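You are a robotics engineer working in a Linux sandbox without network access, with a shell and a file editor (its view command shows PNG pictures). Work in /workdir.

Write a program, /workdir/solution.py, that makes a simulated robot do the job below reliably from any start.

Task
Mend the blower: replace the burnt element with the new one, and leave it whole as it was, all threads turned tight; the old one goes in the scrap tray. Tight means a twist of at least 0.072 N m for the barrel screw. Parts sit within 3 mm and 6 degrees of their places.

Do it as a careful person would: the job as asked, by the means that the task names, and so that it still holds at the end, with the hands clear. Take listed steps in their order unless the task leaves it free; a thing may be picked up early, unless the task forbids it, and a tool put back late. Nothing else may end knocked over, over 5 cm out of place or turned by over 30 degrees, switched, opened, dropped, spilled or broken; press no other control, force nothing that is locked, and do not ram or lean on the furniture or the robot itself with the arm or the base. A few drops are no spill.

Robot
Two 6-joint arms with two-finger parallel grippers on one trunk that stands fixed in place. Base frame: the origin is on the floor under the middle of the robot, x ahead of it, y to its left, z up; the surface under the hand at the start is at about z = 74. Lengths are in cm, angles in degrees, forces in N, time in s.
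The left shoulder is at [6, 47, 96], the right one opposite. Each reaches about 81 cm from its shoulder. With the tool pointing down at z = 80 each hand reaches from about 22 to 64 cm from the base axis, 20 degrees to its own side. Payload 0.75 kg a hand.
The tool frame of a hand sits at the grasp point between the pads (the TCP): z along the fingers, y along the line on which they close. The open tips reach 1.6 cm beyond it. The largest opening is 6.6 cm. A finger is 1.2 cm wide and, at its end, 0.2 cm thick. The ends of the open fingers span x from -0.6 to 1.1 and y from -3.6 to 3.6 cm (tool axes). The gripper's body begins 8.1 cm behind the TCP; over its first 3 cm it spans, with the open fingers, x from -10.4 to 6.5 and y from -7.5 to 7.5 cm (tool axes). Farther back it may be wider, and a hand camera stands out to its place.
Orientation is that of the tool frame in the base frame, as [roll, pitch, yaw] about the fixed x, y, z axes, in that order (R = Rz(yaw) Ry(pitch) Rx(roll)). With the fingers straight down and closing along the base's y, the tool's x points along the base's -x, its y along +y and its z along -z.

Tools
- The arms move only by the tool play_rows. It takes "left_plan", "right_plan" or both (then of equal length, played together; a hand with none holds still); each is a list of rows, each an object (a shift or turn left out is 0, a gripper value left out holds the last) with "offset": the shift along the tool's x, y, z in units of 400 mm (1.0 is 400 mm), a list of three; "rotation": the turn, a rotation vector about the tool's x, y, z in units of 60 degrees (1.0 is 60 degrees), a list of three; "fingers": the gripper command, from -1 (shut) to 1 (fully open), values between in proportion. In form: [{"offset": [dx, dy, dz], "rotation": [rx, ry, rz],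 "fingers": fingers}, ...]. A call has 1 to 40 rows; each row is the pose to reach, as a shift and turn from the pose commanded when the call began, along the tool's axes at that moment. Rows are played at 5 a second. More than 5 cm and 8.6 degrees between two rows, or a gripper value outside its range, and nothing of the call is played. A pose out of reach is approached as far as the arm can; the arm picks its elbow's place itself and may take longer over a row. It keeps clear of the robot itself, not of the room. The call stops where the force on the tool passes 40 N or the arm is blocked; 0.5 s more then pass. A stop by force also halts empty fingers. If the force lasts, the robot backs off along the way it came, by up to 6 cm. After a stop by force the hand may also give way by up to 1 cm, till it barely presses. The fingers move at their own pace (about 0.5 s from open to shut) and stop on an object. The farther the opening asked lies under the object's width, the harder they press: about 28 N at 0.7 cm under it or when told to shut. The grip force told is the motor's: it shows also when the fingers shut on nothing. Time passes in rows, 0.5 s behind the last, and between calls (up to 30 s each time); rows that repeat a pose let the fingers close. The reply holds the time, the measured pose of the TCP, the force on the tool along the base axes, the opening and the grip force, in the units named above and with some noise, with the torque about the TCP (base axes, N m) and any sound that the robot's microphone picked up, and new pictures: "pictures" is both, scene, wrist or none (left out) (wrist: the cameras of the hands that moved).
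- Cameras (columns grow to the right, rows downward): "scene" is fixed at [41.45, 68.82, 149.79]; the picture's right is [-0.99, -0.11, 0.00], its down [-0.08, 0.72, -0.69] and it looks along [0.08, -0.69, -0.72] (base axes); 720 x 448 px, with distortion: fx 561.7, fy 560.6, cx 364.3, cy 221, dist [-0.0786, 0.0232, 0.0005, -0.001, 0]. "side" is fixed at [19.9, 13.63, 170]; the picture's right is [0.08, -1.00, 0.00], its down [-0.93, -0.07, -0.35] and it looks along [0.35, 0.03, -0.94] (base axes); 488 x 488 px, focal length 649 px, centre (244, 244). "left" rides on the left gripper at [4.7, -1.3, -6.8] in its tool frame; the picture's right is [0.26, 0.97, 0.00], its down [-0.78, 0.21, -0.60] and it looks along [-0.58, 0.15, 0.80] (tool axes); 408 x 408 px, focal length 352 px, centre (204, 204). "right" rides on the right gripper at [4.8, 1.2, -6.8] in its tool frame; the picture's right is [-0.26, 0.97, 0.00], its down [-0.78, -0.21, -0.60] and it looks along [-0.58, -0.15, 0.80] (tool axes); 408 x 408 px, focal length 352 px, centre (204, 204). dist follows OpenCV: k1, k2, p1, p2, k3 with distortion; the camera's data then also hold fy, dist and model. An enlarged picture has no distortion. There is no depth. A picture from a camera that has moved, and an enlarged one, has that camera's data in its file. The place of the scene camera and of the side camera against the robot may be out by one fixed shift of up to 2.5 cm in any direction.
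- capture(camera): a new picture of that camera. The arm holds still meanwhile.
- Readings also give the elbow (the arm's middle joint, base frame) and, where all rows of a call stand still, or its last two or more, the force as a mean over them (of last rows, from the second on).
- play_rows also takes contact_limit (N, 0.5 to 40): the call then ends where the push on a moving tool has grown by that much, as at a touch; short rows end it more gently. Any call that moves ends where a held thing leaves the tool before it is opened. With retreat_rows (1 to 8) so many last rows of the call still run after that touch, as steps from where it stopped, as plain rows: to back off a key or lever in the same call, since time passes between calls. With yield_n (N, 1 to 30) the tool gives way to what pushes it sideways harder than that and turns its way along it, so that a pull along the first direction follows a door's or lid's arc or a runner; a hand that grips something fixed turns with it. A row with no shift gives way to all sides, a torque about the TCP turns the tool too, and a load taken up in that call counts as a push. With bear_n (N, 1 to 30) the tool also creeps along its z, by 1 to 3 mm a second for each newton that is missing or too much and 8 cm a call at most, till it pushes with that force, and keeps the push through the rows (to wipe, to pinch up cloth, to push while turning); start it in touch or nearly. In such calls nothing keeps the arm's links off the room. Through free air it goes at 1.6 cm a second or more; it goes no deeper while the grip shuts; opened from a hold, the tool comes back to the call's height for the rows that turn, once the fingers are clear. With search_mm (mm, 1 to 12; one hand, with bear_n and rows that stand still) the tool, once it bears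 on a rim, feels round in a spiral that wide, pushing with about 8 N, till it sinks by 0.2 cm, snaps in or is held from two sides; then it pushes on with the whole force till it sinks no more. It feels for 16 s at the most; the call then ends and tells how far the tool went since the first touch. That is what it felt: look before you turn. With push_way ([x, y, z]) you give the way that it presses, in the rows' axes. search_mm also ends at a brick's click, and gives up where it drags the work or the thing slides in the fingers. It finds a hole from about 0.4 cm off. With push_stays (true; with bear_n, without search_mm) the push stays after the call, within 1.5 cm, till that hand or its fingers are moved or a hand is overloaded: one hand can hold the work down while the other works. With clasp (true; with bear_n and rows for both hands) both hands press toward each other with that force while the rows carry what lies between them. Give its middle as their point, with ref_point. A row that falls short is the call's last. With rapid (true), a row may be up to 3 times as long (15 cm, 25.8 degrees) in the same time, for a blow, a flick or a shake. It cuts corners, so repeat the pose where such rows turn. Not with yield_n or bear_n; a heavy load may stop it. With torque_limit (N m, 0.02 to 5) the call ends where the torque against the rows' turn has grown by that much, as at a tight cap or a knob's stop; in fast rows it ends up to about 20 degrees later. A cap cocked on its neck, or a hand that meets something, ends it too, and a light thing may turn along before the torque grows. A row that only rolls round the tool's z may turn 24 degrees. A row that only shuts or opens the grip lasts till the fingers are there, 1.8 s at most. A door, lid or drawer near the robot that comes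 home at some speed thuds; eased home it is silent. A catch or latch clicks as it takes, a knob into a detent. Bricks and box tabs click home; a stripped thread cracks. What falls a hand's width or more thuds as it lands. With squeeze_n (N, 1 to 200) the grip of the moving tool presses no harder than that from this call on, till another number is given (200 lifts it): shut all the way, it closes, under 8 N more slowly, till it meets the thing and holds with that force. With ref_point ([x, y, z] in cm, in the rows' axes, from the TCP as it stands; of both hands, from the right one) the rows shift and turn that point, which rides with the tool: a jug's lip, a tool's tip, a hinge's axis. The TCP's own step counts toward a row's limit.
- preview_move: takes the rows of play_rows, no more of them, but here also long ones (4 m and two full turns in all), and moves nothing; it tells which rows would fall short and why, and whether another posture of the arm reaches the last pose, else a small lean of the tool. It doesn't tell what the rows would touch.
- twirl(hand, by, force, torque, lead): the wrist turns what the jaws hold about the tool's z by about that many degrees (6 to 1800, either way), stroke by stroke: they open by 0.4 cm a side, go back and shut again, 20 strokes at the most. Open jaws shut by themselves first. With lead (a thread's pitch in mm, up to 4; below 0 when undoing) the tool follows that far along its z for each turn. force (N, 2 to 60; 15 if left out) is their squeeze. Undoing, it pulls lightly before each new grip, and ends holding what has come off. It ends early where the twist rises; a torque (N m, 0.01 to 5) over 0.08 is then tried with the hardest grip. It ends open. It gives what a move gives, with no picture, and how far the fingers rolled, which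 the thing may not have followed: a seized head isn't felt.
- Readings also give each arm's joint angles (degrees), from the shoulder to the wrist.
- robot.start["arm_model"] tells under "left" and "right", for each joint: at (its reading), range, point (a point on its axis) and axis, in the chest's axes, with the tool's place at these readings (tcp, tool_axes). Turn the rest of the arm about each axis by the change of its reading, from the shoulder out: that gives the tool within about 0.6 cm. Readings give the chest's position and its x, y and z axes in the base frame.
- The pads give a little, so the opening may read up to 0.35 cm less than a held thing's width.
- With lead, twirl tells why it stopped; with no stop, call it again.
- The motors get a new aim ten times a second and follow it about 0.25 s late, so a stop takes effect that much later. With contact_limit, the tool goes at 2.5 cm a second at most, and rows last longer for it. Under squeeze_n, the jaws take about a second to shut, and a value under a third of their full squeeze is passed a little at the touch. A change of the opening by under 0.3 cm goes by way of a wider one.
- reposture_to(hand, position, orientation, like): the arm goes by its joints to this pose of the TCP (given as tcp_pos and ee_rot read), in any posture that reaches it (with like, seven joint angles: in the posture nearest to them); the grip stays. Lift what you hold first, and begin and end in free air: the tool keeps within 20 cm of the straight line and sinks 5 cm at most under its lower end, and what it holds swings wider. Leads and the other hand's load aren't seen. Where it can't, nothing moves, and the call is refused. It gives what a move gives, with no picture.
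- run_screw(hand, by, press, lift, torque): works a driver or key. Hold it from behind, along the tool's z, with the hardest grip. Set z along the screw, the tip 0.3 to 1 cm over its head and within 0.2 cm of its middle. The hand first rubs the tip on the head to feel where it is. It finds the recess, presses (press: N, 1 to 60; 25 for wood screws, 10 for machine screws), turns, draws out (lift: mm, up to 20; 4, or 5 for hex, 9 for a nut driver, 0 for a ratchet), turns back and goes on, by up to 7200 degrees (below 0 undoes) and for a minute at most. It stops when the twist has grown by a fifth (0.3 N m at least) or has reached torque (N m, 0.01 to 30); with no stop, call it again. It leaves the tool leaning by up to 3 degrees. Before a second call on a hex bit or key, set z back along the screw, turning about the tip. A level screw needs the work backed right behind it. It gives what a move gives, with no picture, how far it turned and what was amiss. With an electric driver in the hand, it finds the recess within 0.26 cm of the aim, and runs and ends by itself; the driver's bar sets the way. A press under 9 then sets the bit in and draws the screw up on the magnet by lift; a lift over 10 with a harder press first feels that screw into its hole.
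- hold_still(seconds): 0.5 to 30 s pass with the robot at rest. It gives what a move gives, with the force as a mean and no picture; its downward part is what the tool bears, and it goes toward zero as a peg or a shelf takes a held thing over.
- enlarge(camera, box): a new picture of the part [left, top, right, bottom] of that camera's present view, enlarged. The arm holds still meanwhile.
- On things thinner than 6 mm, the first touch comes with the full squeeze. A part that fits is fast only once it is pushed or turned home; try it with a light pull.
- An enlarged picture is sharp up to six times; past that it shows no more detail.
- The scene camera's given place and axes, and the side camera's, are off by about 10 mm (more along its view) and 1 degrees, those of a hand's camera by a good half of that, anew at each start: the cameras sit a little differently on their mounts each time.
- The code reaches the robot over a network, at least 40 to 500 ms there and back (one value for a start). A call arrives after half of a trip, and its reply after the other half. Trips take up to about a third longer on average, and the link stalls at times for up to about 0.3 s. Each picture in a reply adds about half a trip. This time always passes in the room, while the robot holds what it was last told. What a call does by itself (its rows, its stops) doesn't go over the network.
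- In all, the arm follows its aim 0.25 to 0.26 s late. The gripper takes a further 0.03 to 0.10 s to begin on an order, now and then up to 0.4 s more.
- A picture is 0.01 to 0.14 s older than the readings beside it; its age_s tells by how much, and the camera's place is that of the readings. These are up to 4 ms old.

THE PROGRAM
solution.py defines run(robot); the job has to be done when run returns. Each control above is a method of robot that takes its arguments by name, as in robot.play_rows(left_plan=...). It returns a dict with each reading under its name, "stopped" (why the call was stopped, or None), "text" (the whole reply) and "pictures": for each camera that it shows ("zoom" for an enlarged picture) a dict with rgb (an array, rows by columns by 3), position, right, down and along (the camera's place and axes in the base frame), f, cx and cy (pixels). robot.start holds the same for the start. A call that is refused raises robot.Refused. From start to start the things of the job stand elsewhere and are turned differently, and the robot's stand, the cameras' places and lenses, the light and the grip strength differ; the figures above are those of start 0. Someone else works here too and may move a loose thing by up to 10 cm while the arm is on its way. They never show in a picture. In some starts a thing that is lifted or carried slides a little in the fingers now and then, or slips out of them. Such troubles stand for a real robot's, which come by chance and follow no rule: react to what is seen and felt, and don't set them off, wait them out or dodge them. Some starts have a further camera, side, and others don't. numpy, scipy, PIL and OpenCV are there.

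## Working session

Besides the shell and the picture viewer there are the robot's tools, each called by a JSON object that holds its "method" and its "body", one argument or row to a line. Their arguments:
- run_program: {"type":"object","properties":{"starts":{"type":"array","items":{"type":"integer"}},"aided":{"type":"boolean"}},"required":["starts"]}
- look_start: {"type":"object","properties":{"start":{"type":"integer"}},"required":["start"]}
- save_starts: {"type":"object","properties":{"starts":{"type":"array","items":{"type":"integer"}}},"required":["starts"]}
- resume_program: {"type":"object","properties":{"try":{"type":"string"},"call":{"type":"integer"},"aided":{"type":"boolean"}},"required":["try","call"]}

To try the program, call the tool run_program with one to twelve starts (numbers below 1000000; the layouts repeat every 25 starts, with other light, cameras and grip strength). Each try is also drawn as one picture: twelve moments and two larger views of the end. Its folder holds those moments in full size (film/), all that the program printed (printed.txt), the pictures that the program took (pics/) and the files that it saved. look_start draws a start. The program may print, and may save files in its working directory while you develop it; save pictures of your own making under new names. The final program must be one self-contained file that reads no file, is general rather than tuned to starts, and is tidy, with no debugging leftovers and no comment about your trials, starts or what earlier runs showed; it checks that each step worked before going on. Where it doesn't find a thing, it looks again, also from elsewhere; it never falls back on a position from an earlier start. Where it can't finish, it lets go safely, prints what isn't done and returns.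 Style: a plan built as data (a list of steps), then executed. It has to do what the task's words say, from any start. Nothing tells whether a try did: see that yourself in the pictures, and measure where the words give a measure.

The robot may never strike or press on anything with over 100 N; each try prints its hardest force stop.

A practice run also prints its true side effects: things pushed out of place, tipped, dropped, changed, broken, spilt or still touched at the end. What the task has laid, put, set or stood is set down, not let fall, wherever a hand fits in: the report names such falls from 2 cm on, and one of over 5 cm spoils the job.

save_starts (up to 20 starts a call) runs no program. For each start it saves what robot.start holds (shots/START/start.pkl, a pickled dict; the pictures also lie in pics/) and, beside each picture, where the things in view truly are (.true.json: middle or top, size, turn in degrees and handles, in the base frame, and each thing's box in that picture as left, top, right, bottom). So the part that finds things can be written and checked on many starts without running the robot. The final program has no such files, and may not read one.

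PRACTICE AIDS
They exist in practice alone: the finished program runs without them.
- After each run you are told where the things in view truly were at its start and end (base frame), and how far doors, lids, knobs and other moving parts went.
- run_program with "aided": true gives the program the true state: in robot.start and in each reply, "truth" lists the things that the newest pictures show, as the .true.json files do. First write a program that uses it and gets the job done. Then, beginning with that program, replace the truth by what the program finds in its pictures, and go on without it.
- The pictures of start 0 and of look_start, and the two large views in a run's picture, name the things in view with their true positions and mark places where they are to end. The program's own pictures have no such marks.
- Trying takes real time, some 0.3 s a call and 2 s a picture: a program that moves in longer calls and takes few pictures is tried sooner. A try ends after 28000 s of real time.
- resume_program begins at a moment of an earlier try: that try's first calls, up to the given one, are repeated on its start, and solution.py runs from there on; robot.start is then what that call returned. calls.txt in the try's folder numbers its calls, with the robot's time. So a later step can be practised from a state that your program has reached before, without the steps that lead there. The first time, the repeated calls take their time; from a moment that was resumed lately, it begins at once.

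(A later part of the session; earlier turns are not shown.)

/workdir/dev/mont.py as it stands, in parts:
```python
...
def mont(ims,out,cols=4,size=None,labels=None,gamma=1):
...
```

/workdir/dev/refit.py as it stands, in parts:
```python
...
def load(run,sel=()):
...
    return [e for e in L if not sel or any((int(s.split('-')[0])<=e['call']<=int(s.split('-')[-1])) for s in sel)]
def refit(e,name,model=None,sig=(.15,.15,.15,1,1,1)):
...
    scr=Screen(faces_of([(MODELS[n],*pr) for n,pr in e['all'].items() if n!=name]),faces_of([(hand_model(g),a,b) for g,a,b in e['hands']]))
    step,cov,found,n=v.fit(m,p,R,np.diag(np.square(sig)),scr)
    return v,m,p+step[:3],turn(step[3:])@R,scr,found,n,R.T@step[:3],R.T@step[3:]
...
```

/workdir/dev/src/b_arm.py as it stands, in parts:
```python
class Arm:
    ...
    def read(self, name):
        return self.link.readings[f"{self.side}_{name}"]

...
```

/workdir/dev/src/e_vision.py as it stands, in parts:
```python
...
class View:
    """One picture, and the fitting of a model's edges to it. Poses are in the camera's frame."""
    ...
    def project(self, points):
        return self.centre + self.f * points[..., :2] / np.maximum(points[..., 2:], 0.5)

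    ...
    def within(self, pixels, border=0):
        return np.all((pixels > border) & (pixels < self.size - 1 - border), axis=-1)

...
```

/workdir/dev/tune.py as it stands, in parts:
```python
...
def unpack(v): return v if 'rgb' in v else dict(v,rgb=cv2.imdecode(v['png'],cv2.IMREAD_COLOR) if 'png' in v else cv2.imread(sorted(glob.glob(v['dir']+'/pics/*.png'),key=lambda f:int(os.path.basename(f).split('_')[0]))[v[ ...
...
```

```bash
cd /workdir && cat dev/S.py; echo ----; cat dev/refit.py; echo ----; cat dev/tune.py; echo ----; cat dev/fails.py; echo ---; cat dev/show.py; echo ---; cat dev/tips.py; echo; cat dev/fake.py; nproc; free -g; ls runs | tail -12; df -h /workdir
```

```text
import glob,pickle,sys,time
for _f in sorted(glob.glob('/workdir/dev/src/[a-y]_*.py')): exec(compile(open(_f).read(),_f,'exec'))
np.set_printoptions(precision=2,suppress=True,linewidth=200)
START=pickle.load(open('/workdir/shots/0/start.pkl','rb'))
def slim(r): return {k:v for k,v in r.items() if k not in('pictures','text')}
def arms(robot):
    if 'arm_model' not in robot.start: robot.start['arm_model']=START['arm_model']
    k=Link(robot); return k,Arm(k,'left'),Arm(k,'right')
def truth(k,name):
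    return [t for t in k.readings.get('truth',[]) if name in t['name'] and 'centre' in t]
def brief(k,name): print('     ',[(t['name'][:9],t['centre'],t['yaw'],t['tilt']) for t in truth(k,name)])
def extra(k):
    L=[l for l in k.readings['text'].split('\n') if not l.startswith(('time:','left_','right_','chest','left joints','right joints'))]
    if L: print('   TEXT',L)
def show(A,tag=''):
    print(tag,'t',A.link.readings['time'],A.read('tcp_pos'),A.read('ee_rot'),'F',A.read('wrist_force'),'M',A.read('moment'),'gap',A.gap,A.link.readings['stopped'] or '')
def Rm(e): return Rotation.from_euler('xyz',e,degrees=True).as_matrix()
def spin(A,tip,ax,ang,P=None,step=8.,dz=0):
    p0,R0=A.pose(); P=p0+R0@tip if P is None else P; a=R0@ax; n=int(max(1,np.ceil(abs(ang)/step))); Q=[]; q=A.q
    for i in range(1,n+1):
        R=turn(a*ang*i/n)@R0; q=A.reach(P+a*dz*i/n-R@tip,R,q); Q.append(q)
    return Q
def cal0(L):
    L.errors[OFFSETS]=[0.3,0.45,-2.2,0,-2.1,0.4]
    G=turn([1.5,1.5,0])@downward(180); tip=vec(0,.05,12.85); S=vec(45.13,27.69,85.3)+[.09,.08,0]
    q=L.chain.solve(S-G@tip,G); p,R=L.pose_at(q); L.errors[18:21]=vec(45.5,27.1,85.2)-p-R@tip
    return L.errors[18:21],R[:,2]
def tr(k,*names):
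    out=[]
    for n in names:
        for t in truth(k,n): out.append('%s %s y%s t%s'%(t['name'].split()[-1][:4],t['centre'],t['yaw'],t['tilt']))
    print('    ','; '.join(out),(k.readings['stopped'] or '')[:60],[l for l in k.readings['text'].split('\n') if 'heard' in l] or '')
----
# python3 dev/refit.py run name cols size calls... : refits the present model in logged views; green = found, red = not
exec(open('/workdir/dev/tune.py').read())
def load(run,sel=()):
    L=pickle.load(open((glob.glob('/workdir/runs/'+run)+glob.glob('/workdir/runs/%s*'%run))[0]+'/log.pkl','rb'))
    return [e for e in L if not sel or any((int(s.split('-')[0])<=e['call']<=int(s.split('-')[-1])) for s in sel)]
def refit(e,name,model=None,sig=(.15,.15,.15,1,1,1)):
    v=View(unpack(e['view'])); m=model or MODELS[name]; p,R=e['all'][name]
    scr=Screen(faces_of([(MODELS[n],*pr) for n,pr in e['all'].items() if n!=name]),faces_of([(hand_model(g),a,b) for g,a,b in e['hands']]))
    step,cov,found,n=v.fit(m,p,R,np.diag(np.square(sig)),scr)
    return v,m,p+step[:3],turn(step[3:])@R,scr,found,n,R.T@step[:3],R.T@step[3:]
def draw(v,m,p,R,scr,size,crop=True):
    loc,nor,t=v.trace(m,p,R,scr); pts=loc@R.T+p; pix=v.project(pts); noise=np.hypot(.45,.012*v.f/pts[:,2])
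    miss,st=v.nearest_edges(pix,nor,t,2+np.median(noise)); ok=(np.abs(miss/noise)<2)&(st>3)
    im=(255*(v.rgb/255)**.75).astype(np.uint8); c=(pix.min(0)+pix.max(0))/2; h=int(min(np.ptp(pix,axis=0).max()/2+15,v.size.min()/2-1)) if crop else int(v.size.min()/2-1); c=np.clip(c,h,v.size-h-1).astype(int)
    x0,y0=c-h; k=size/(2*h); im=cv2.resize(im[y0:y0+2*h,x0:x0+2*h],(size,size),interpolation=cv2.INTER_CUBIC)
    for q,o in zip((pix-[x0,y0]+.5)*k-.5,ok): cv2.circle(im,(int(q[0]*16),int(q[1]*16)),14,(0,255,0) if o else (255,0,0),-1,cv2.LINE_AA,4)
    return im
if __name__=='__main__':
    run,name,cols,size=sys.argv[1:5]; ims=[];lab=[]
    for e in load(run,sys.argv[5:]):
        if name not in [i[0] for i in e['items']]: continue
        v,m,p,R,scr,f,n,d,r=refit(e,name); print(e['call'],'%.2f'%f,n,d,r)
        if n>=15: ims.append(draw(v,m,p,R,scr,int(size),not os.environ.get('FULL'))); lab.append('%d %.2f'%(e['call'],f))
    mont(ims,'/workdir/pics/a.png',int(cols),int(size),lab)
----
import sys,json,os
sys.path.insert(0,'/workdir/dev')
exec(open('/workdir/dev/S.py').read())
from mont import mont
def unpack(v): return v if 'rgb' in v else dict(v,rgb=cv2.imdecode(v['png'],cv2.IMREAD_COLOR) if 'png' in v else cv2.imread(sorted(glob.glob(v['dir']+'/pics/*.png'),key=lambda f:int(os.path.basename(f).split('_')[0]))[v['back']])[...,::-1].copy())
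def loadpic(f):
    p=json.load(open(f[:-4]+'.json')); p['rgb']=cv2.imread(f)[...,::-1].copy(); return p
COL={ANY:(255,255,0),PALE:(255,255,255),DARK:(0,255,255),WARM:(255,0,0),COOL:(0,0,255),GREEN:(0,255,0),NOT_GREEN:(255,0,255)}
NOSCREEN=np.zeros((0,4,3))
def faces_of(items):
    F=[m.quads[m.solid&m.facing(-R.T@p)]@R.T+p for m,p,R in items]
    return np.concatenate(F) if F else NOSCREEN
def overlay(view,items,scale=2,gamma=.7,crop=None,extra=[],pad=20):
    im=(255*(view.rgb/255)**gamma).astype(np.uint8); P=[];T=[]
    for k,(m,p,R) in enumerate(items):
        loc,n,t=view.trace(m,p,R,Screen(faces_of([x for j,x in enumerate(items) if j!=k]+extra),NOSCREEN),most=700)
        P.append(view.project(loc@R.T+p));T.append(t)
    x0=y0=0
    if crop is not None:
        Q=np.vstack([P[k] for k in crop])
        if len(Q):
            c=(Q.min(0)+Q.max(0))/2;h=int(min(np.ptp(Q,axis=0).max()/2+pad,view.size.min()/2-1)); c=np.clip(c,h,view.size-h-1).astype(int)
            x0,y0=c-h; im=im[y0:y0+2*h,x0:x0+2*h]; scale=scale*408/(2*h)
    im=cv2.resize(im,None,fx=scale,fy=scale,interpolation=cv2.INTER_CUBIC)
    for p,t in zip(np.vstack(P),np.concatenate(T)):
        q=(p-[x0,y0]+.5)*scale-.5
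        cv2.circle(im,(int(q[0]*16),int(q[1]*16)),10,COL[t],-1,cv2.LINE_AA,4)
    return im
def anchor(model,loc):
    a,b=model.ends[:,0],model.ends[:,1]; d=b-a; L=np.maximum((d*d).sum(1),1e-9)
    t=np.clip((loc@d.T-(a*d).sum(1))/L,0,1)
    dist=(loc*loc).sum(1)[:,None]-2*(loc@a.T+t*(loc@d.T))+(a*a).sum(1)+2*t*(a*d).sum(1)+t*t*L
    e=dist.argmin(1); return e,t[np.arange(len(e)),e][:,None]
def lens(v,P):
    if not hasattr(v,'f0'): v.f0,v.c0=v.f,v.centre
    v.f=v.f0*(1+P.get('df',0)/100); v.centre=v.c0+vec(P.get('dcx',0),P.get('dcy',0))*v.f0/352
def tune(scene,P,shots,sig,reaches=(8,6,4,3,3,2,2),fixed=(),psig=0.5,verbose=True):
    """scene(P,shot)->list of (model,p,R) in shot frame; shot: dict(view,group,p,R) ; groups share a 6-dof correction with prior sig (about frame origin).
    Items flagged by a 4th element False are only occluders."""
    names=[k for k in P if k not in fixed]; P0=dict(P); groups=sorted({s['group'] for s in shots}); n=len(names); N=n+6*len(groups)
    for s in shots: s.setdefault('p0',s['p']); s.setdefault('R0',s['R'])
    for reach in reaches:
        H=np.zeros((N,N));g=np.zeros(N);res=[];cache={}
        for s in shots:
            key=s.get('key')
            if key not in cache or key is None:
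                cache[key]=[scene(P,s)]+[scene({**P,k:P[k]+1e-3},s) for k in names]
            S=cache[key]; v=s['view']; lens(v,P); place=lambda it:(it[0],s['p']+s['R']@it[1],s['R']@it[2])
            items=[place(it) for it in S[0]]; gi=n+6*groups.index(s['group']); s['res']=[]
            for k,(m,p,R) in enumerate(items):
                if len(S[0][k])>3: continue
                loc,nor,t=v.trace(m,p,R,Screen(np.concatenate([faces_of([x for j,x in enumerate(items) if j!=k]),s.get('things',NOSCREEN)]),s.get('screen',NOSCREEN)))
                if len(loc)<3: continue
                pts=loc@R.T+p; pix=v.project(pts); miss,st=v.nearest_edges(pix,nor,t,reach)
                w=np.clip((st-1.5)/6,0,1)/(1+(miss/(.6*reach))**2)**2*0.3/.25
                J=np.zeros((len(loc),N)); J[:,gi:gi+6]=np.einsum('ni,nij->nj',nor,v.shifts(pts,s['p']))
                J[:,gi:gi+6]=J[:,gi:gi+6]
                e,u=anchor(m,loc); base=v.project((m.ends[e,0]*(1-u)+m.ends[e,1]*u)@R.T+p)
                for j in range(n):
                    m2,p2,R2=place(S[1+j][k]); lens(v,{**P,names[j]:P[names[j]]+1e-3})
                    J[:,j]=((v.project((m2.ends[e,0]*(1-u)+m2.ends[e,1]*u)@R2.T+p2)-base)*nor).sum(1)/1e-3
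                lens(v,P); idx=np.r_[0:n,gi:gi+6]; Jc=J[:,idx]
                H[np.ix_(idx,idx)]+=(Jc.T*w)@Jc; g[idx]+=(Jc.T*w)@miss; r=np.where(st>3,miss,9); res.append(r); s['res'].append(r)
        for j,k in enumerate(names): H[j,j]+=1/psig**2; g[j]+=(P0[k]-P[k])/psig**2
        for i,G in enumerate(groups):
            s=[s for s in shots if s['group']==G][0]; d=np.r_[s['p0']-s['p'],rotvec(s['R0']@s['R'].T)]; W=np.linalg.inv(sig) if np.ndim(sig)==2 else np.diag(1/np.square(sig))
            H[n+6*i:n+6*i+6,n+6*i:n+6*i+6]+=W; g[n+6*i:n+6*i+6]+=W@d
        d=np.linalg.solve(H,g)
        for j,k in enumerate(names): P[k]+=d[j]
        for s in shots:
            c=d[n+6*groups.index(s['group']):][:6]; s['p']=s['p']+c[:3]; s['R']=turn(c[3:])@s['R']
        r=np.abs(np.concatenate(res))
        if verbose: print(reach,'median %.2f in1 %.2f'%(np.median(r),(r<1).mean()),flush=True)
    sd=np.sqrt(np.diag(np.linalg.inv(H)))
    print(', '.join('%s=%.3f(%.3f)'%(k,P[k],e) for k,e in zip(names,sd)))
    return P
----
# python3 dev/fails.py cols size run:name:calls ... ; refits (tight prior) with green/red
import sys
_a=sys.argv; sys.argv=['x']; __name__='m'
exec(open('/workdir/dev/refit.py').read()); sys.argv=_a
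ims=[];lab=[]; cols,size=map(int,_a[1:3]); sg=float(os.environ.get('SIG',.15))
for spec in _a[3:]:
    run,name,calls=spec.split(':')
    for e in load(run,calls.split(',')):
        if name not in [i[0] for i in e['items']]: continue
        v,m,p,R,scr,f,n,d,r=refit(e,name,SKETCHES[name] if name in e.get('sketch',[]) else None,sig=(sg,)*3+(sg*7,)*3)
        f0=[i[5] for i in e['items'] if i[0]==name][-1]; print(run,e['call'],f0,'%.2f'%f,n,d,r)
        if n>=15: ims.append(draw(v,m,p,R,scr,size,not os.environ.get('FULL'))); lab.append('%s %d %s %.2f>%.2f'%(run[9:],e['call'],e['arm'][0],f0 or 0,f))
mont(ims,'/workdir/pics/a.png',cols,size,lab)
---
# python3 dev/show.py run cols size call...   (overlay of logged views; no calls: all)
exec(open('/workdir/dev/tune.py').read())
run=(glob.glob('/workdir/runs/'+sys.argv[1])+glob.glob('/workdir/runs/%s*'%sys.argv[1]))[0]; L=pickle.load(open(run+'/log.pkl','rb')); sel=sys.argv[4:]
def want(c): return not sel or any((int(s.split('-')[0])<=c<=int(s.split('-')[-1])) for s in sel)
ims=[];lab=[]
for e in L:
    if not want(e['call']): continue
    v=View(unpack(e['view'])); names=[i[0] for i in e['items']]
    items=[((SKETCHES if n in e.get('sketch',[]) else MODELS)[n],*pr) for n,pr in e['all'].items() if n in names]; extra=[(MODELS[n],*pr) for n,pr in e['all'].items() if n not in names]
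    for side,(g,p,R) in zip(('left','right'),e['hands']): (items if side+' hand' in names else extra).append((hand_model(g),p,R))
    if os.environ.get('RAW'): items=items[:0]; ims.append(v.rgb.astype(np.uint8))
    else: ims.append(overlay(v,items,scale=int(sys.argv[3])/v.size.max(),extra=extra,gamma=.8))
    lab.append('%d %s '%(e['call'],e['arm'][0])+' '.join('%s%.0f'%(i[0][:3],100*i[5]) for i in e['items'] if i[5] is not None))
mont(ims,'/workdir/pics/a.png',int(sys.argv[2]),int(sys.argv[3]),lab)
---
import sys
_a=sys.argv; sys.argv=['x']; __name__='m'
exec(open('/workdir/dev/refit.py').read()); sys.argv=_a
def tipshots(runs):
    out=[]
    for run in runs:
        for e in pickle.load(open(glob.glob('/workdir/runs/%s'%run)[0]+'/log.pkl','rb')):
            it=[i for i in e['items'] if i[0]=='driver']
            if it and e['view']['f']>600 and e['arm']=='left': e['run']=run.split('start')[1]; e['prior']=it[0][1:3]; out.append(e)
    return out
def crop(v,p,half=1.1,size=165):
    c=v.project(p); h=v.f*half/p[2]; k=size/(2*h); M=np.array([[k,0,size/2-k*c[0]],[0,k,size*.42-k*c[1]]])
    return cv2.warpAffine(v.rgb.astype(np.uint8),M,(size,size),flags=cv2.INTER_CUBIC),M
def mark(im,M,pix,col,r=8):
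    for q in pix@M[:,:2].T+M[:,2]: cv2.circle(im,(int(q[0]*16),int(q[1]*16)),r,col,-1,cv2.LINE_AA,4)
RUNS=['068_start%d'%s for s in (1,2,3,4,5,8,13)]

# offline stand-in: restores a dumped state, moves kinematically (for geometry checks only)
exec(open('/workdir/dev/S.py').read()); exec(open('/workdir/dev/dbg.py').read())
import copy
class Fake:
    def __init__(self): self.start=copy.deepcopy(START)
def setq(job,arm,q,gap=None):
    r=job.link.readings; p,R=arm.chain.forward(q); j=np.zeros(7); j[Chain.JOINTS]=q
    r[arm.side+'_joint angles']=list(j); r[arm.side+'_tcp_pos']=list(p); r[arm.side+'_ee_rot']=list(Rotation.from_matrix(R).as_euler('xyz',degrees=True))
    if gap is not None: r[arm.side+'_finger_gap']=gap
def fake(name):
    job=restore(Job,Fake(),glob.glob('/workdir/runs/'+name)[0]); job.link.readings=dict(job.link.readings)
    for a in job.world.arms:
        h=job.held_by(a); setq(job,a,job.world.joints[a],HOLDS[h.name].width if h else 6.6)
        a.play=lambda path,a=a,**k:(setq(job,a,path[-1]),dict(stopped=None))[1]
    return job
2
               total        used        free      shared  buff/cache   available
Mem:               3           0           3           0           0           3
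Swap:              0           0           0
067_start1
067_start13
067_start2
067_start8
068_start1
068_start13
068_start17
068_start2
068_start3
068_start4
068_start5
068_start8
Filesystem      Size  Used Avail Use% Mounted on
/dev/vda        252G  3.1G   79G   4% /
```

```bash
cd /workdir && for s in 1 2 3 4 5 8 13 17; do echo "=== $s"; grep -E "STEP|Setback|  at |Not done|END" runs/068_start$s/printed.txt | cut -c1-150 | head -60; done
```

```text
=== 1
STEP 0 survey call 0 t 0.0 real 0
STEP 1 take_off nozzle call 42 t 71.6 real 79
STEP 2 take_off guard call 76 t 103.8 real 112
STEP 3 undo 0 call 102 t 133.3 real 144
   at undo:226 > stroke:69 > stroke:214 > set_bit:80 > set_bit:195 call 214
Setback in 'undo 0': the driver's tip does not show over the screw
STEP - recover call 214 t 259.1 real 275
STEP 3 undo 0 call 219 t 268.9 real 284
STEP 4 undo 1 call 339 t 411.2 real 481
STEP 5 put_back driver call 534 t 615.8 real 717
STEP 6 take_off barrel call 569 t 664.8 real 760
STEP 7 take_off sleeve call 598 t 696.2 real 795
STEP 8 scrap burnt element call 628 t 728.8 real 833
   at scrap:88 > fetch:319 > hand_over:281 > close_in:50 > look:277 call 658
Setback in 'scrap burnt element': the right camera does not show the burnt element
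STEP - recover call 658 t 760.1 real 863
STEP 8 scrap burnt element call 665 t 773.2 real 875
   at scrap:88 > fetch:319 > hand_over:281 > close_in:50 > look:277 call 675
Setback in 'scrap burnt element': the right camera does not show the burnt element
STEP - recover call 675 t 786.8 real 890
STEP 8 scrap burnt element call 682 t 800.2 real 901
STEP 9 put_on new element call 722 t 847.2 real 949
   at put_on:129 > fetch:315 > pick_lying:124 > find_pins:166 > check_on:157 > lose:142 call 727
Setback in 'put on new element': the new element is not where it was
STEP - recover call 727 t 853.8 real 955
STEP 9 put_on new element call 732 t 860.4 real 958
   at put_on:129 > fetch:315 > pick_lying:124 > find_pins:166 > check_on:157 > lose:142 call 741
Setback in 'put on new element': the new element is not where it was
STEP - recover call 741 t 870.8 real 969
STEP 9 put_on new element call 746 t 877.1 real 973
   at put_on:129 > fetch:315 > pick_lying:124 > find_pins:166 > check_on:157 > lose:142 call 753
Setback in 'put on new element': the new element is not where it was
STEP - recover call 753 t 883.1 real 980
STEP 9 put_on new element call 758 t 889.8 real 984
   at put_on:129 > fetch:315 > pick_lying:124 > find_pins:166 > check_on:157 > lose:142 call 768
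Setback in 'put on new element': the new element is not where it was
STEP - recover call 768 t 899.0 real 993
STEP 9 put_on new element call 773 t 905.4 real 997
   at put_on:129 > fetch:315 > pick_lying:124 > find_pins:166 > check_on:157 > lose:142 call 780
Setback in 'put on new element': the new element is not where it was
STEP - recover call 780 t 911.8 real 1004
STEP - put_away left call 785 t 918.4 real 1008
STEP - put_away right call 785 t 918.4 real 1008
STEP - clear_hands call 785 t 918.4 real 1008
Not done: put on new element; put on sleeve; put on barrel; tighten 0; tighten 1; put back driver; put on guard; put on nozzle; clear hands
END call 786 real 1010 wall 13:22:43 cpu 92 cwd /workdir/runs/068_start1 MB 220 {'play_rows': [617.0, 819.0, 906.0], 'capture': [125.0, 59.0, 0.0], 'e
=== 2
STEP 0 survey call 0 t 0.0 real 0
STEP 1 take_off nozzle call 42 t 83.2 real 83
STEP 2 take_off guard call 74 t 122.4 real 119
STEP 3 undo 0 call 108 t 166.7 real 157
STEP 4 undo 1 call 381 t 544.6 real 589
STEP 5 put_back driver call 560 t 783.1 real 844
STEP 6 take_off barrel call 590 t 837.0 real 894
STEP 7 take_off sleeve call 616 t 873.2 real 932
STEP 8 scrap burnt element call 649 t 916.1 real 972
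   at scrap:94 > lay_down:219 call 694
Setback in 'scrap burnt element': there is no place to lay the burnt element
STEP - recover call 694 t 976.8 real 1025
STEP 8 scrap burnt element call 699 t 986.9 real 1035
   at scrap:94 > lay_down:219 call 701
Setback in 'scrap burnt element': there is no place to lay the burnt element
STEP - recover call 701 t 990.9 real 1039
STEP 8 scrap burnt element call 706 t 999.4 real 1047
   at scrap:94 > lay_down:219 call 708
Setback in 'scrap burnt element': there is no place to lay the burnt element
STEP - recover call 708 t 1003.3 real 1051
STEP 8 scrap burnt element call 713 t 1011.7 real 1059
   at scrap:94 > lay_down:219 call 715
Setback in 'scrap burnt element': there is no place to lay the burnt element
STEP - recover call 715 t 1015.6 real 1063
STEP 8 scrap burnt element call 720 t 1024.0 real 1070
   at scrap:94 > lay_down:219 call 722
Setback in 'scrap burnt element': there is no place to lay the burnt element
STEP - recover call 722 t 1028.1 real 1074
STEP - put_away left call 727 t 1037.0 real 1082
STEP - put_away right call 727 t 1037.0 real 1082
STEP - clear_hands call 737 t 1053.6 real 1097
Not done: scrap burnt element; put on new element; put on sleeve; put on barrel; tighten 0; tighten 1; put back driver; put on guard; put on nozzle; c
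END call 738 real 1099 wall 13:24:11 cpu 75 cwd /workdir/runs/068_start2 MB 220 {'play_rows': [602.0, 915.0, 1043.0], 'capture': [100.0, 67.0, 0.0], '
=== 3
STEP 0 survey call 0 t 0.0 real 0
STEP 1 take_off nozzle call 44 t 89.0 real 86
STEP 2 take_off guard call 77 t 130.4 real 120
STEP 3 undo 0 call 106 t 169.2 real 155
STEP 4 undo 1 call 338 t 479.8 real 477
STEP 5 put_back driver call 498 t 693.9 real 683
   at put_back:148 > fetch:319 > hand_over:281 > close_in:50 > look:277 call 504
Setback in 'put back driver': the right camera does not show the driver
STEP - recover call 504 t 707.6 real 695
STEP 5 put_back driver call 509 t 719.1 real 704
STEP 6 take_off barrel call 548 t 781.4 real 750
STEP 7 take_off sleeve call 573 t 816.6 real 790
STEP 8 scrap burnt element call 608 t 862.2 real 829
STEP 9 put_on new element call 667 t 943.5 real 898
   at put_on:129 > fetch:315 > pick_lying:124 > find_pins:166 > check_on:157 > lose:142 call 669
Setback in 'put on new element': the new element is not where it was
STEP - recover call 669 t 946.4 real 900
STEP 9 put_on new element call 674 t 955.1 real 905
   at put_on:129 > fetch:315 > pick_lying:124 > find_pins:166 > check_on:157 > lose:142 call 687
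Setback in 'put on new element': the new element is not where it was
STEP - recover call 687 t 974.5 real 920
STEP 9 put_on new element call 692 t 983.1 real 924
   at put_on:129 > fetch:315 > pick_lying:124 > find_pins:166 > check_on:157 > lose:142 call 699
Setback in 'put on new element': the new element is not where it was
STEP - recover call 699 t 992.9 real 932
STEP 9 put_on new element call 704 t 1000.8 real 938
   at put_on:129 > fetch:315 > pick_lying:124 > find_pins:166 > check_on:157 > lose:142 call 711
Setback in 'put on new element': the new element is not where it was
STEP - recover call 711 t 1010.6 real 946
STEP 9 put_on new element call 716 t 1018.5 real 951
   at put_on:129 > fetch:315 > pick_lying:124 > find_pins:166 > check_on:157 > lose:142 call 723
Setback in 'put on new element': the new element is not where it was
STEP - recover call 723 t 1028.5 real 959
STEP - put_away left call 728 t 1036.2 real 962
STEP - put_away right call 728 t 1036.2 real 962
STEP - clear_hands call 728 t 1036.2 real 962
Not done: put on new element; put on sleeve; put on barrel; tighten 0; tighten 1; put back driver; put on guard; put on nozzle; clear hands
END call 729 real 964 wall 13:22:28 cpu 87 cwd /workdir/runs/068_start3 MB 220 {'play_rows': [575.0, 760.0, 1025.0], 'capture': [116.0, 73.0, 0.0], 'e
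=== 4
STEP 0 survey call 0 t 0.0 real 0
STEP 1 take_off nozzle call 42 t 75.2 real 86
STEP 2 take_off guard call 78 t 113.3 real 120
STEP 3 undo 0 call 114 t 153.6 real 156
STEP 4 undo 1 call 357 t 443.1 real 485
   at undo:223 > bring_bit:178 > sight_tip:171 call 361
Setback in 'undo 1': the driver's tip does not show
STEP - recover call 361 t 446.5 real 491
STEP 4 undo 1 call 365 t 454.6 real 497
STEP 5 put_back driver call 551 t 672.4 real 729
STEP 6 take_off barrel call 590 t 729.8 real 775
STEP 7 take_off sleeve call 623 t 767.3 real 816
STEP 8 scrap burnt element call 652 t 800.5 real 844
STEP 9 put_on new element call 716 t 876.7 real 917
   at put_on:129 > fetch:315 > pick_lying:124 > find_pins:166 > check_on:157 > lose:142 call 764
Setback in 'put on new element': the new element is not where it was
STEP - recover call 764 t 935.9 real 975
STEP 9 put_on new element call 770 t 946.2 real 981
   at put_on:129 > fetch:315 > pick_lying:124 > find_pins:166 > check_on:157 > lose:142 call 778
Setback in 'put on new element': the new element is not where it was
STEP - recover call 778 t 959.0 real 990
STEP 9 put_on new element call 784 t 970.1 real 997
   at put_on:129 > fetch:311 > locate:305 > seek:132 call 810
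Setback in 'put on new element': the new element is not to be seen
STEP - recover call 810 t 1018.0 real 1034
STEP 9 put_on new element call 816 t 1030.5 real 1042
   at put_on:129 > fetch:315 > pick_lying:124 > find_pins:166 > check_on:157 > lose:142 call 834
Setback in 'put on new element': the new element is not where it was
STEP - recover call 834 t 1060.7 real 1067
STEP 9 put_on new element call 840 t 1070.7 real 1073
   at put_on:129 > fetch:315 > pick_lying:124 > find_pins:166 > check_on:157 > lose:142 call 856
Setback in 'put on new element': the new element is not where it was
STEP - recover call 856 t 1097.4 real 1093
STEP - put_away left call 862 t 1107.2 real 1100
STEP - put_away right call 862 t 1107.2 real 1100
STEP - clear_hands call 862 t 1107.2 real 1100
Not done: put on new element; put on sleeve; put on barrel; tighten 0; tighten 1; put back driver; put on guard; put on nozzle; clear hands
END call 863 real 1102 wall 13:24:15 cpu 111 cwd /workdir/runs/068_start4 MB 220 {'play_rows': [682.0, 873.0, 1096.0], 'capture': [135.0, 72.0, 0.0], 
=== 5
STEP 0 survey call 0 t 0.0 real 0
STEP 1 take_off nozzle call 40 t 76.1 real 80
STEP 2 take_off guard call 74 t 117.7 real 116
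STEP 3 undo 0 call 113 t 164.5 real 156
STEP 4 undo 1 call 319 t 437.2 real 457
STEP 5 put_back driver call 503 t 669.4 real 684
STEP 6 take_off barrel call 537 t 725.0 real 731
STEP 7 take_off sleeve call 576 t 772.2 real 778
STEP 8 scrap burnt element call 610 t 813.7 real 819
STEP 9 put_on new element call 674 t 896.0 real 890
   at put_on:129 > fetch:315 > pick_lying:124 > find_pins:166 > check_on:157 > lose:142 call 676
Setback in 'put on new element': the new element is not where it was
STEP - recover call 676 t 899.4 real 893
STEP 9 put_on new element call 682 t 910.7 real 899
   at put_on:129 > fetch:315 > pick_lying:124 > find_pins:166 > check_on:157 > lose:142 call 696
Setback in 'put on new element': the new element is not where it was
STEP - recover call 696 t 934.4 real 916
STEP 9 put_on new element call 702 t 945.3 real 922
   at put_on:129 > fetch:315 > pick_lying:124 > find_pins:166 > check_on:157 > lose:142 call 712
Setback in 'put on new element': the new element is not where it was
STEP - recover call 712 t 962.3 real 934
STEP 9 put_on new element call 718 t 973.4 real 942
   at put_on:129 > fetch:315 > pick_lying:124 > find_pins:166 > check_on:157 > lose:142 call 729
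Setback in 'put on new element': the new element is not where it was
STEP - recover call 729 t 989.3 real 955
STEP 9 put_on new element call 735 t 999.8 real 960
   at put_on:129 > fetch:315 > pick_lying:124 > find_pins:166 > check_on:157 > lose:142 call 743
Setback in 'put on new element': the new element is not where it was
STEP - recover call 743 t 1011.6 real 969
STEP - put_away left call 749 t 1022.6 real 976
STEP - put_away right call 749 t 1022.6 real 976
STEP - clear_hands call 749 t 1022.6 real 976
Not done: put on new element; put on sleeve; put on barrel; tighten 0; tighten 1; put back driver; put on guard; put on nozzle; clear hands
END call 750 real 977 wall 13:22:42 cpu 88 cwd /workdir/runs/068_start5 MB 220 {'play_rows': [601.0, 782.0, 1014.0], 'capture': [114.0, 66.0, 0.0], 'e
=== 8
STEP 0 survey call 0 t 0.0 real 0
STEP 1 take_off nozzle call 54 t 119.6 real 107
STEP 2 take_off guard call 82 t 161.2 real 140
STEP 3 undo 0 call 116 t 211.8 real 187
   at undo:223 > bring_bit:177 > fetch:319 > hand_over:281 > close_in:53 > look:277 call 154
Setback in 'undo 0': the left camera does not show the driver
STEP - recover call 154 t 273.7 real 234
   at recover:259 > check_blower:146 > stand_by:44 > travel:38 > route:67 call 157
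STEP 3 undo 0 call 157 t 279.5 real 239
STEP 4 undo 1 call 389 t 627.5 real 603
   at undo:226 > stroke:69 > stroke:214 > set_bit:80 > set_bit:195 call 542
Setback in 'undo 1': the driver's tip does not show over the screw
STEP - recover call 542 t 842.5 real 807
STEP 4 undo 1 call 547 t 855.3 real 816
STEP 5 put_back driver call 784 t 1199.0 real 1185
STEP 6 take_off barrel call 825 t 1272.4 real 1274
STEP 7 take_off sleeve call 857 t 1320.6 real 1343
STEP 8 scrap burnt element call 895 t 1375.3 real 1417
   at scrap:88 > fetch:319 > hand_over:281 > close_in:50 > look:277 call 923
Setback in 'scrap burnt element': the right camera does not show the burnt element
STEP - recover call 923 t 1416.1 real 1463
STEP 8 scrap burnt element call 930 t 1432.4 real 1481
   at scrap:88 > fetch:319 > hand_over:281 > close_in:50 > look:277 call 938
Setback in 'scrap burnt element': the right camera does not show the burnt element
STEP - recover call 938 t 1447.7 real 1499
STEP 8 scrap burnt element call 945 t 1463.9 real 1517
   at scrap:88 > fetch:319 > hand_over:281 > close_in:50 > look:277 call 951
Setback in 'scrap burnt element': the right camera does not show the burnt element
STEP - recover call 951 t 1476.3 real 1531
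STEP 8 scrap burnt element call 957 t 1489.3 real 1548
   at scrap:88 > fetch:319 > hand_over:281 > close_in:50 > look:277 call 963
Setback in 'scrap burnt element': the right camera does not show the burnt element
STEP - recover call 963 t 1501.3 real 1561
STEP 8 scrap burnt element call 969 t 1513.9 real 1578
STEP 9 put_on new element call 1010 t 1581.7 real 1649
   at put_on:129 > fetch:315 > pick_lying:124 > find_pins:166 > check_on:157 > lose:142 call 1012
Setback in 'put on new element': the new element is not where it was
STEP - recover call 1012 t 1585.5 real 1652
STEP 9 put_on new element call 1017 t 1596.2 real 1657
   at put_on:129 > fetch:311 > locate:305 > seek:132 call 1042
Setback in 'put on new element': the new element is not to be seen
STEP - recover call 1042 t 1654.5 real 1694
STEP 9 put_on new element call 1048 t 1666.9 real 1700
   at put_on:129 > fetch:311 > locate:305 > seek:132 call 1073
Setback in 'put on new element': the new element is not to be seen
STEP - recover call 1073 t 1724.8 real 1735
STEP 9 put_on new element call 1079 t 1737.4 real 1741
   at put_on:129 > fetch:311 > locate:305 > seek:132 call 1104
Setback in 'put on new element': the new element is not to be seen
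STEP - recover call 1104 t 1795.5 real 1780
STEP 9 put_on new element call 1110 t 1807.5 real 1786
   at put_on:129 > fetch:311 > locate:305 > seek:132 call 1135
Setback in 'put on new element': the new element is not to be seen
STEP - recover call 1135 t 1867.1 real 1829
STEP - put_away left call 1141 t 1879.0 real 1836
STEP - put_away right call 1141 t 1879.0 real 1836
STEP - clear_hands call 1141 t 1879.0 real 1836
Not done: put on new element; put on sleeve; put on barrel; tighten 0; tighten 1; put back driver; put on guard; put on nozzle; clear hands
END call 1142 real 1838 wall 13:37:03 cpu 147 cwd /workdir/runs/068_start8 MB 220 {'play_rows': [920.0, 1495.0, 1848.0], 'capture': [166.0, 129.0, 0.0
=== 13
STEP 0 survey call 0 t 0.0 real 0
STEP 1 take_off nozzle call 41 t 69.7 real 78
STEP 2 take_off guard call 72 t 102.9 real 111
STEP 3 undo 0 call 103 t 136.0 real 144
   at undo:226 > stroke:69 > stroke:214 > set_bit:80 > set_bit:195 call 292
Setback in 'undo 0': the driver's tip does not show over the screw
STEP - recover call 292 t 351.8 real 370
STEP 3 undo 0 call 297 t 361.6 real 380
   at undo:226 > stroke:69 > stroke:214 > set_bit:80 > set_bit:195 call 401
Setback in 'undo 0': the driver's tip does not show over the screw
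STEP - recover call 401 t 470.9 real 530
STEP 3 undo 0 call 407 t 482.1 real 539
   at undo:223 > bring_bit:178 > sight_tip:166 > regard:82 call 409
Setback in 'undo 0': the driver does not show in the jaws
STEP - recover call 409 t 484.7 real 542
STEP 3 undo 0 call 413 t 490.5 real 547
   at undo:223 > bring_bit:178 > sight_tip:166 > regard:82 call 415
Setback in 'undo 0': the driver does not show in the jaws
STEP - recover call 415 t 493.3 real 551
STEP 3 undo 0 call 419 t 499.2 real 557
   at undo:223 > bring_bit:178 > sight_tip:166 > regard:82 call 421
Setback in 'undo 0': the driver does not show in the jaws
STEP - recover call 421 t 502.3 real 560
STEP - put_away left call 425 t 508.3 real 566
   at put_away:265 > hand_over:266 > regard:82 call 428
Setback in 'put away left': the driver does not show in the jaws
STEP - recover call 428 t 512.1 real 570
STEP - put_away left call 432 t 518.3 real 576
   at put_away:265 > hand_over:266 > regard:82 call 435
Setback in 'put away left': the driver does not show in the jaws
STEP - recover call 435 t 522.6 real 581
STEP - put_away left call 439 t 528.5 real 587
   at put_away:265 > hand_over:266 > regard:82 call 442
Setback in 'put away left': the driver does not show in the jaws
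STEP - recover call 442 t 532.4 real 592
STEP - put_away left call 446 t 538.4 real 597
   at put_away:265 > hand_over:266 > regard:82 call 449
Setback in 'put away left': the driver does not show in the jaws
STEP - recover call 449 t 542.5 real 602
STEP - put_away left call 453 t 548.6 real 607
   at put_away:265 > hand_over:266 > regard:82 call 456
Setback in 'put away left': the driver does not show in the jaws
STEP - recover call 456 t 552.9 real 613
STEP - put_away right call 460 t 559.0 real 618
STEP - clear_hands call 460 t 559.0 real 618
Not done: undo 0; undo 1; put back driver; take off barrel; take off sleeve; scrap burnt element; put on new element; put on sleeve; put on barrel; ti
END call 461 real 620 wall 13:16:13 cpu 58 cwd /workdir/runs/068_start13 MB 220 {'play_rows': [363.0, 485.0, 537.0], 'capture': [68.0, 38.0, 0.0], 'en
=== 17
STEP 0 survey call 0 t 0.0 real 0
   at survey:195 > seek:132 call 62
Setback in 'survey': the new element is not to be seen
STEP - recover call 62 t 114.7 real 112
STEP 0 survey call 68 t 124.1 real 117
   at survey:186 > find_kit:110 call 95
Setback in 'survey': the blower is not to be seen
STEP - recover call 95 t 152.5 real 137
STEP 0 survey call 100 t 157.6 real 141
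   at survey:186 > find_kit:110 call 127
Setback in 'survey': the blower is not to be seen
STEP - recover call 127 t 186.7 real 161
STEP 0 survey call 132 t 191.9 real 165
   at survey:186 > find_kit:110 call 159
Setback in 'survey': the blower is not to be seen
STEP - recover call 159 t 220.8 real 188
STEP 0 survey call 164 t 226.0 real 191
   at survey:186 > find_kit:110 call 191
Setback in 'survey': the blower is not to be seen
STEP - recover call 191 t 255.0 real 214
STEP - put_away left call 196 t 260.1 real 217
STEP - put_away right call 196 t 260.1 real 217
STEP - clear_hands call 196 t 260.1 real 217
Not done: survey; take off nozzle; take off guard; undo 0; undo 1; put back driver; take off barrel; take off sleeve; scrap burnt element; put on new 
END call 197 real 219 wall 13:10:04 cpu 38 cwd /workdir/runs/068_start17 MB 220 {'play_rows': [114.0, 122.0, 253.0], 'capture': [78.0, 39.0, 0.0], 'ho
```

```bash
cd /workdir && cat > dev/t_ne.py <<'EOF'
import sys
_a=sys.argv; sys.argv=['x']; __name__='m'
exec(open('/workdir/dev/refit.py').read()); sys.argv=_a
ims=[];lab=[]
for s in (1,2,3,4,5,8,13,17):
    L=load('068_start%d'%s); n=0
    for e in L:
        it=[i for i in e['items'] if i[0]=='new element']
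        if not it: continue
        v=View(unpack(e['view'])); p,R=e['all']['new element']; c=p+R@vec(0,0,2.6)
        if not v.within(v.project(c)): continue
        px=v.project(c); h=v.f*5/c[2]; k=200/(2*h); M=np.array([[k,0,100-k*px[0]],[0,k,100-k*px[1]]])
        ims.append(cv2.warpAffine(v.rgb.astype(np.uint8),M,(200,200),flags=cv2.INTER_CUBIC)); lab.append('%d:%d d%.0f %.2f'%(s,e['call'],c[2],it[-1][5] or 0)); n+=1
        if n>=6: break
mont(ims,'/workdir/pics/a.png',8,200,lab)
EOF
python3 dev/t_ne.py; cat dev/mont.py
```

```text
import sys,glob,numpy as np,cv2
def mont(ims,out,cols=4,size=None,labels=None,gamma=1):
    ims=[cv2.imread(i)[...,::-1] if isinstance(i,str) else i for i in ims]
    size=size or max(max(i.shape[:2]) for i in ims)
    rows=(len(ims)+cols-1)//cols
    W=np.zeros((rows*size,cols*size,3),np.uint8)
    for k,i in enumerate(ims):
        s=size/max(i.shape[:2]); i=cv2.resize(np.ascontiguousarray(i),(int(i.shape[1]*s+1e-6),int(i.shape[0]*s+1e-6)),interpolation=cv2.INTER_AREA if s<1 else cv2.INTER_CUBIC)
        if gamma!=1: i=(255*(i/255.)**gamma).astype(np.uint8)
        if i.ndim==2: i=np.dstack([i]*3)
        i=i.copy(); cv2.putText(i,str(labels[k] if labels else k),(3,14),0,.45,(255,255,0),1)
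        W[k//cols*size:k//cols*size+i.shape[0],k%cols*size:k%cols*size+i.shape[1]]=i
    cv2.imwrite(out,W[...,::-1])
if __name__=='__main__':
    import os
    fs=sys.argv[3:]
    mont(fs,'/workdir/pics/a.png',int(sys.argv[1]),int(sys.argv[2]),[os.path.basename(f)[:-4] for f in fs],float(os.environ.get('G',1)))
```

View /workdir/pics/a.png

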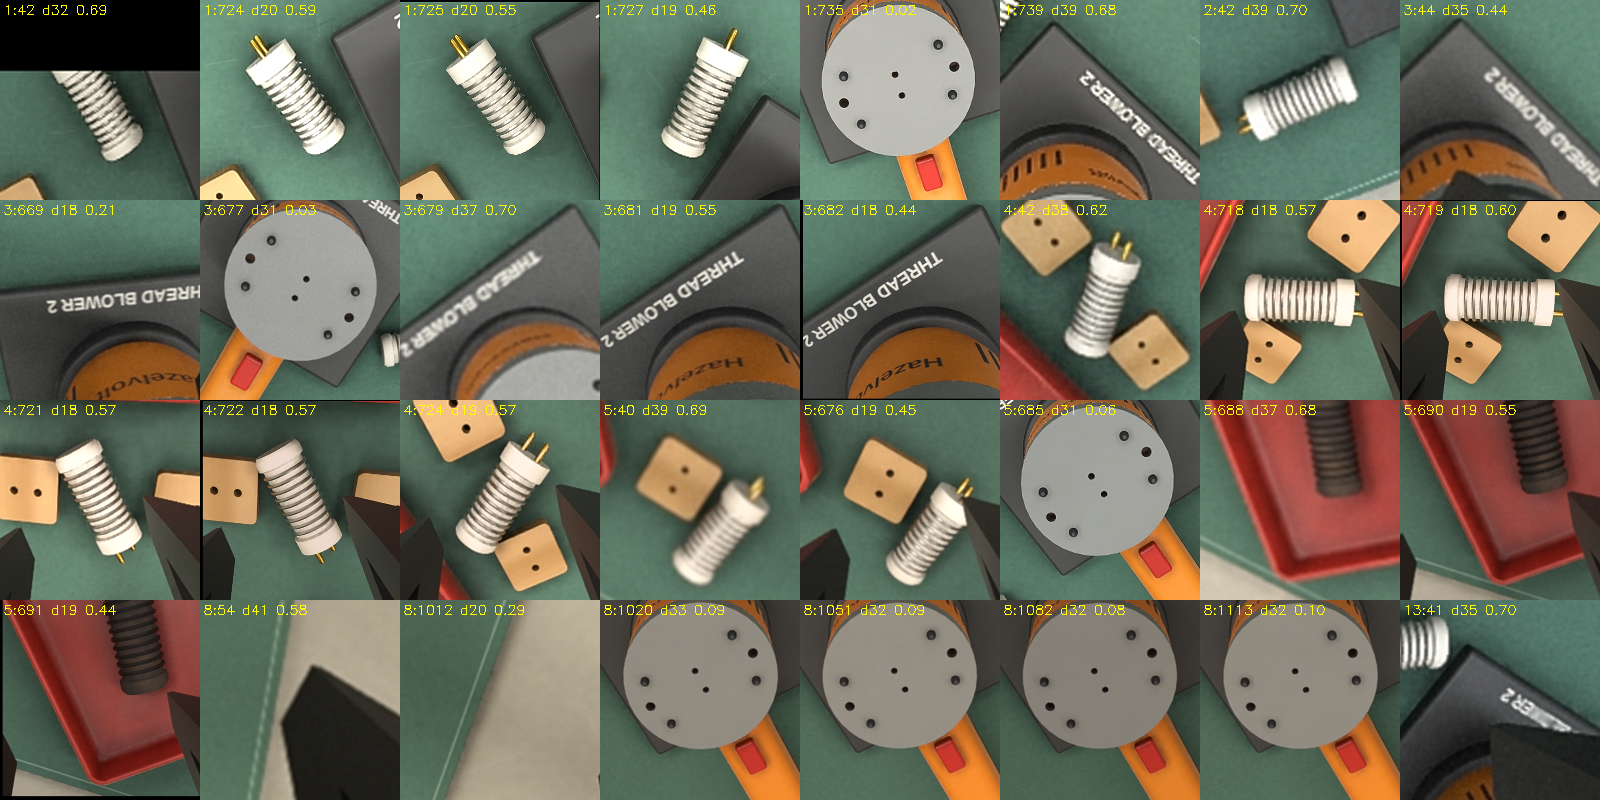

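```bash
cd /workdir && ls shots/1 shots/1/pics; python3 - <<'EOF'
import json,glob
T=json.load(open(sorted(glob.glob('/workdir/shots/1/pics/*scene*.true.json'))[0]))
T=T if isinstance(T,list) else T.get('things',T)
for t in T: print({k:v for k,v in t.items() if k!='box'})
EOF
cat dev/t_find.py | head -50
```

```text
shots/1:
pics
start.pkl

shots/1/pics:
000_left.json
000_left.png
000_left.true.json
000_right.json
000_right.png
000_right.true.json
000_scene.json
000_scene.png
000_scene.true.json
000_side.json
000_side.png
000_side.true.json
{'name': 'ceramic diffuser', 'centre': [50.5, 19.0, 90.4], 'size': [2.8, 2.8, 1.5], 'yaw': -90.0, 'tilt': 0, 'foot_top_z': [89.7, 91.2]}
{'name': 'steel barrel', 'centre': [50.5, 19.0, 88.1], 'size': [7.3, 3.3, 7.5], 'yaw': -90.0, 'tilt': 0, 'foot_top_z': [84.4, 91.9]}
{'name': 'heat guard', 'centre': [50.5, 19.0, 87.3], 'size': [8.2, 8.2, 5.8], 'yaw': -90.0, 'tilt': 0, 'foot_top_z': [84.4, 90.2]}
{'name': 'new element', 'centre': [45.4, 9.4, 76.0], 'size': [2.3, 2.3, 6.1], 'yaw': 97.0, 'tilt': 90, 'foot_top_z': [74.9, 77.2]}
{'name': 'nozzle', 'centre': [50.5, 19.0, 93.5], 'size': [3.3, 3.3, 4.4], 'yaw': -90.0, 'tilt': 0, 'foot_top_z': [91.3, 95.7]}
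{'name': 'scrap tray', 'top': [56.0, -11.0, 75.3], 'size': [11.0, 8.0], 'yaw': -90.0}
{'name': 'cross screwdriver', 'centre': [39.0, -5.0, 76.4], 'size': [20.4, 3.4, 3.1], 'yaw': 90.0, 'tilt': 0, 'foot_top_z': [74.9, 78.0], 'handles': [[39.0, -10.6, 76.4]]}
{'name': 'hand blower', 'centre': [54.3, 19.0, 79.8], 'size': [14.0, 20.5, 9.9], 'yaw': -90.0, 'tilt': 0, 'foot_top_z': [74.9, 84.8]}
{'name': 'blower kit board', 'centre': [49.0, 19.0, 74.9], 'size': [84.0, 34.0, 1.9], 'yaw': -90.0, 'tilt': 0, 'foot_top_z': [74.0, 75.9]}
{'name': 'scrap tray', 'centre': [56.0, -11.0, 76.3], 'size': [12.0, 9.0, 2.8], 'yaw': -90.0, 'tilt': 0, 'foot_top_z': [74.9, 77.7]}
exec(open('/workdir/dev/pm.py').read())
D=pickle.load(open('runs/006_start0/views.pkl','rb')); P0,Z0=pickle.load(open('dev/outer2.pkl','rb'))
for m in MODELS: t=time.time(); print(m,len(MODELS[m].quads),len(MODELS[m].cloud),round(time.time()-t,2))
t=time.time();print(len(hand_model(6.6).cloud),time.time()-t)
g=np.arange(-20,20,.6); G=np.array([(x,y,0) for x in g for y in g])
for k in (10,14,20,24,30):
    v=View(D[k][1]); p,R=Z0[k]
    for name,c,rest,step in (('new element',vec(0,-15,-8.4),lambda a:frame(heading(a),Z),15),('driver',vec(0,-15,-8),lambda a:frame(heading(a),Z),10),('tray',vec(0,-15,-9.5),lambda a:turn(Z*a),10),('blower',O,lambda a:turn(Z*a),10)):
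        t=time.time(); yaws=np.arange(0,360,step)
        S=np.array([v.scan(MODELS[name],p+(G+c)@R.T,R@rest(a),NOSCREEN) for a in yaws])
        i,j=np.unravel_index(S.argmax(),S.shape); far=np.linalg.norm(G-G[j],axis=1)>6.5
        print(k,name,(G[j]+c)[:2],yaws[i],'%.2f next %.2f  %.1fs'%(S.max(),S[:,far].max(),time.time()-t))
```

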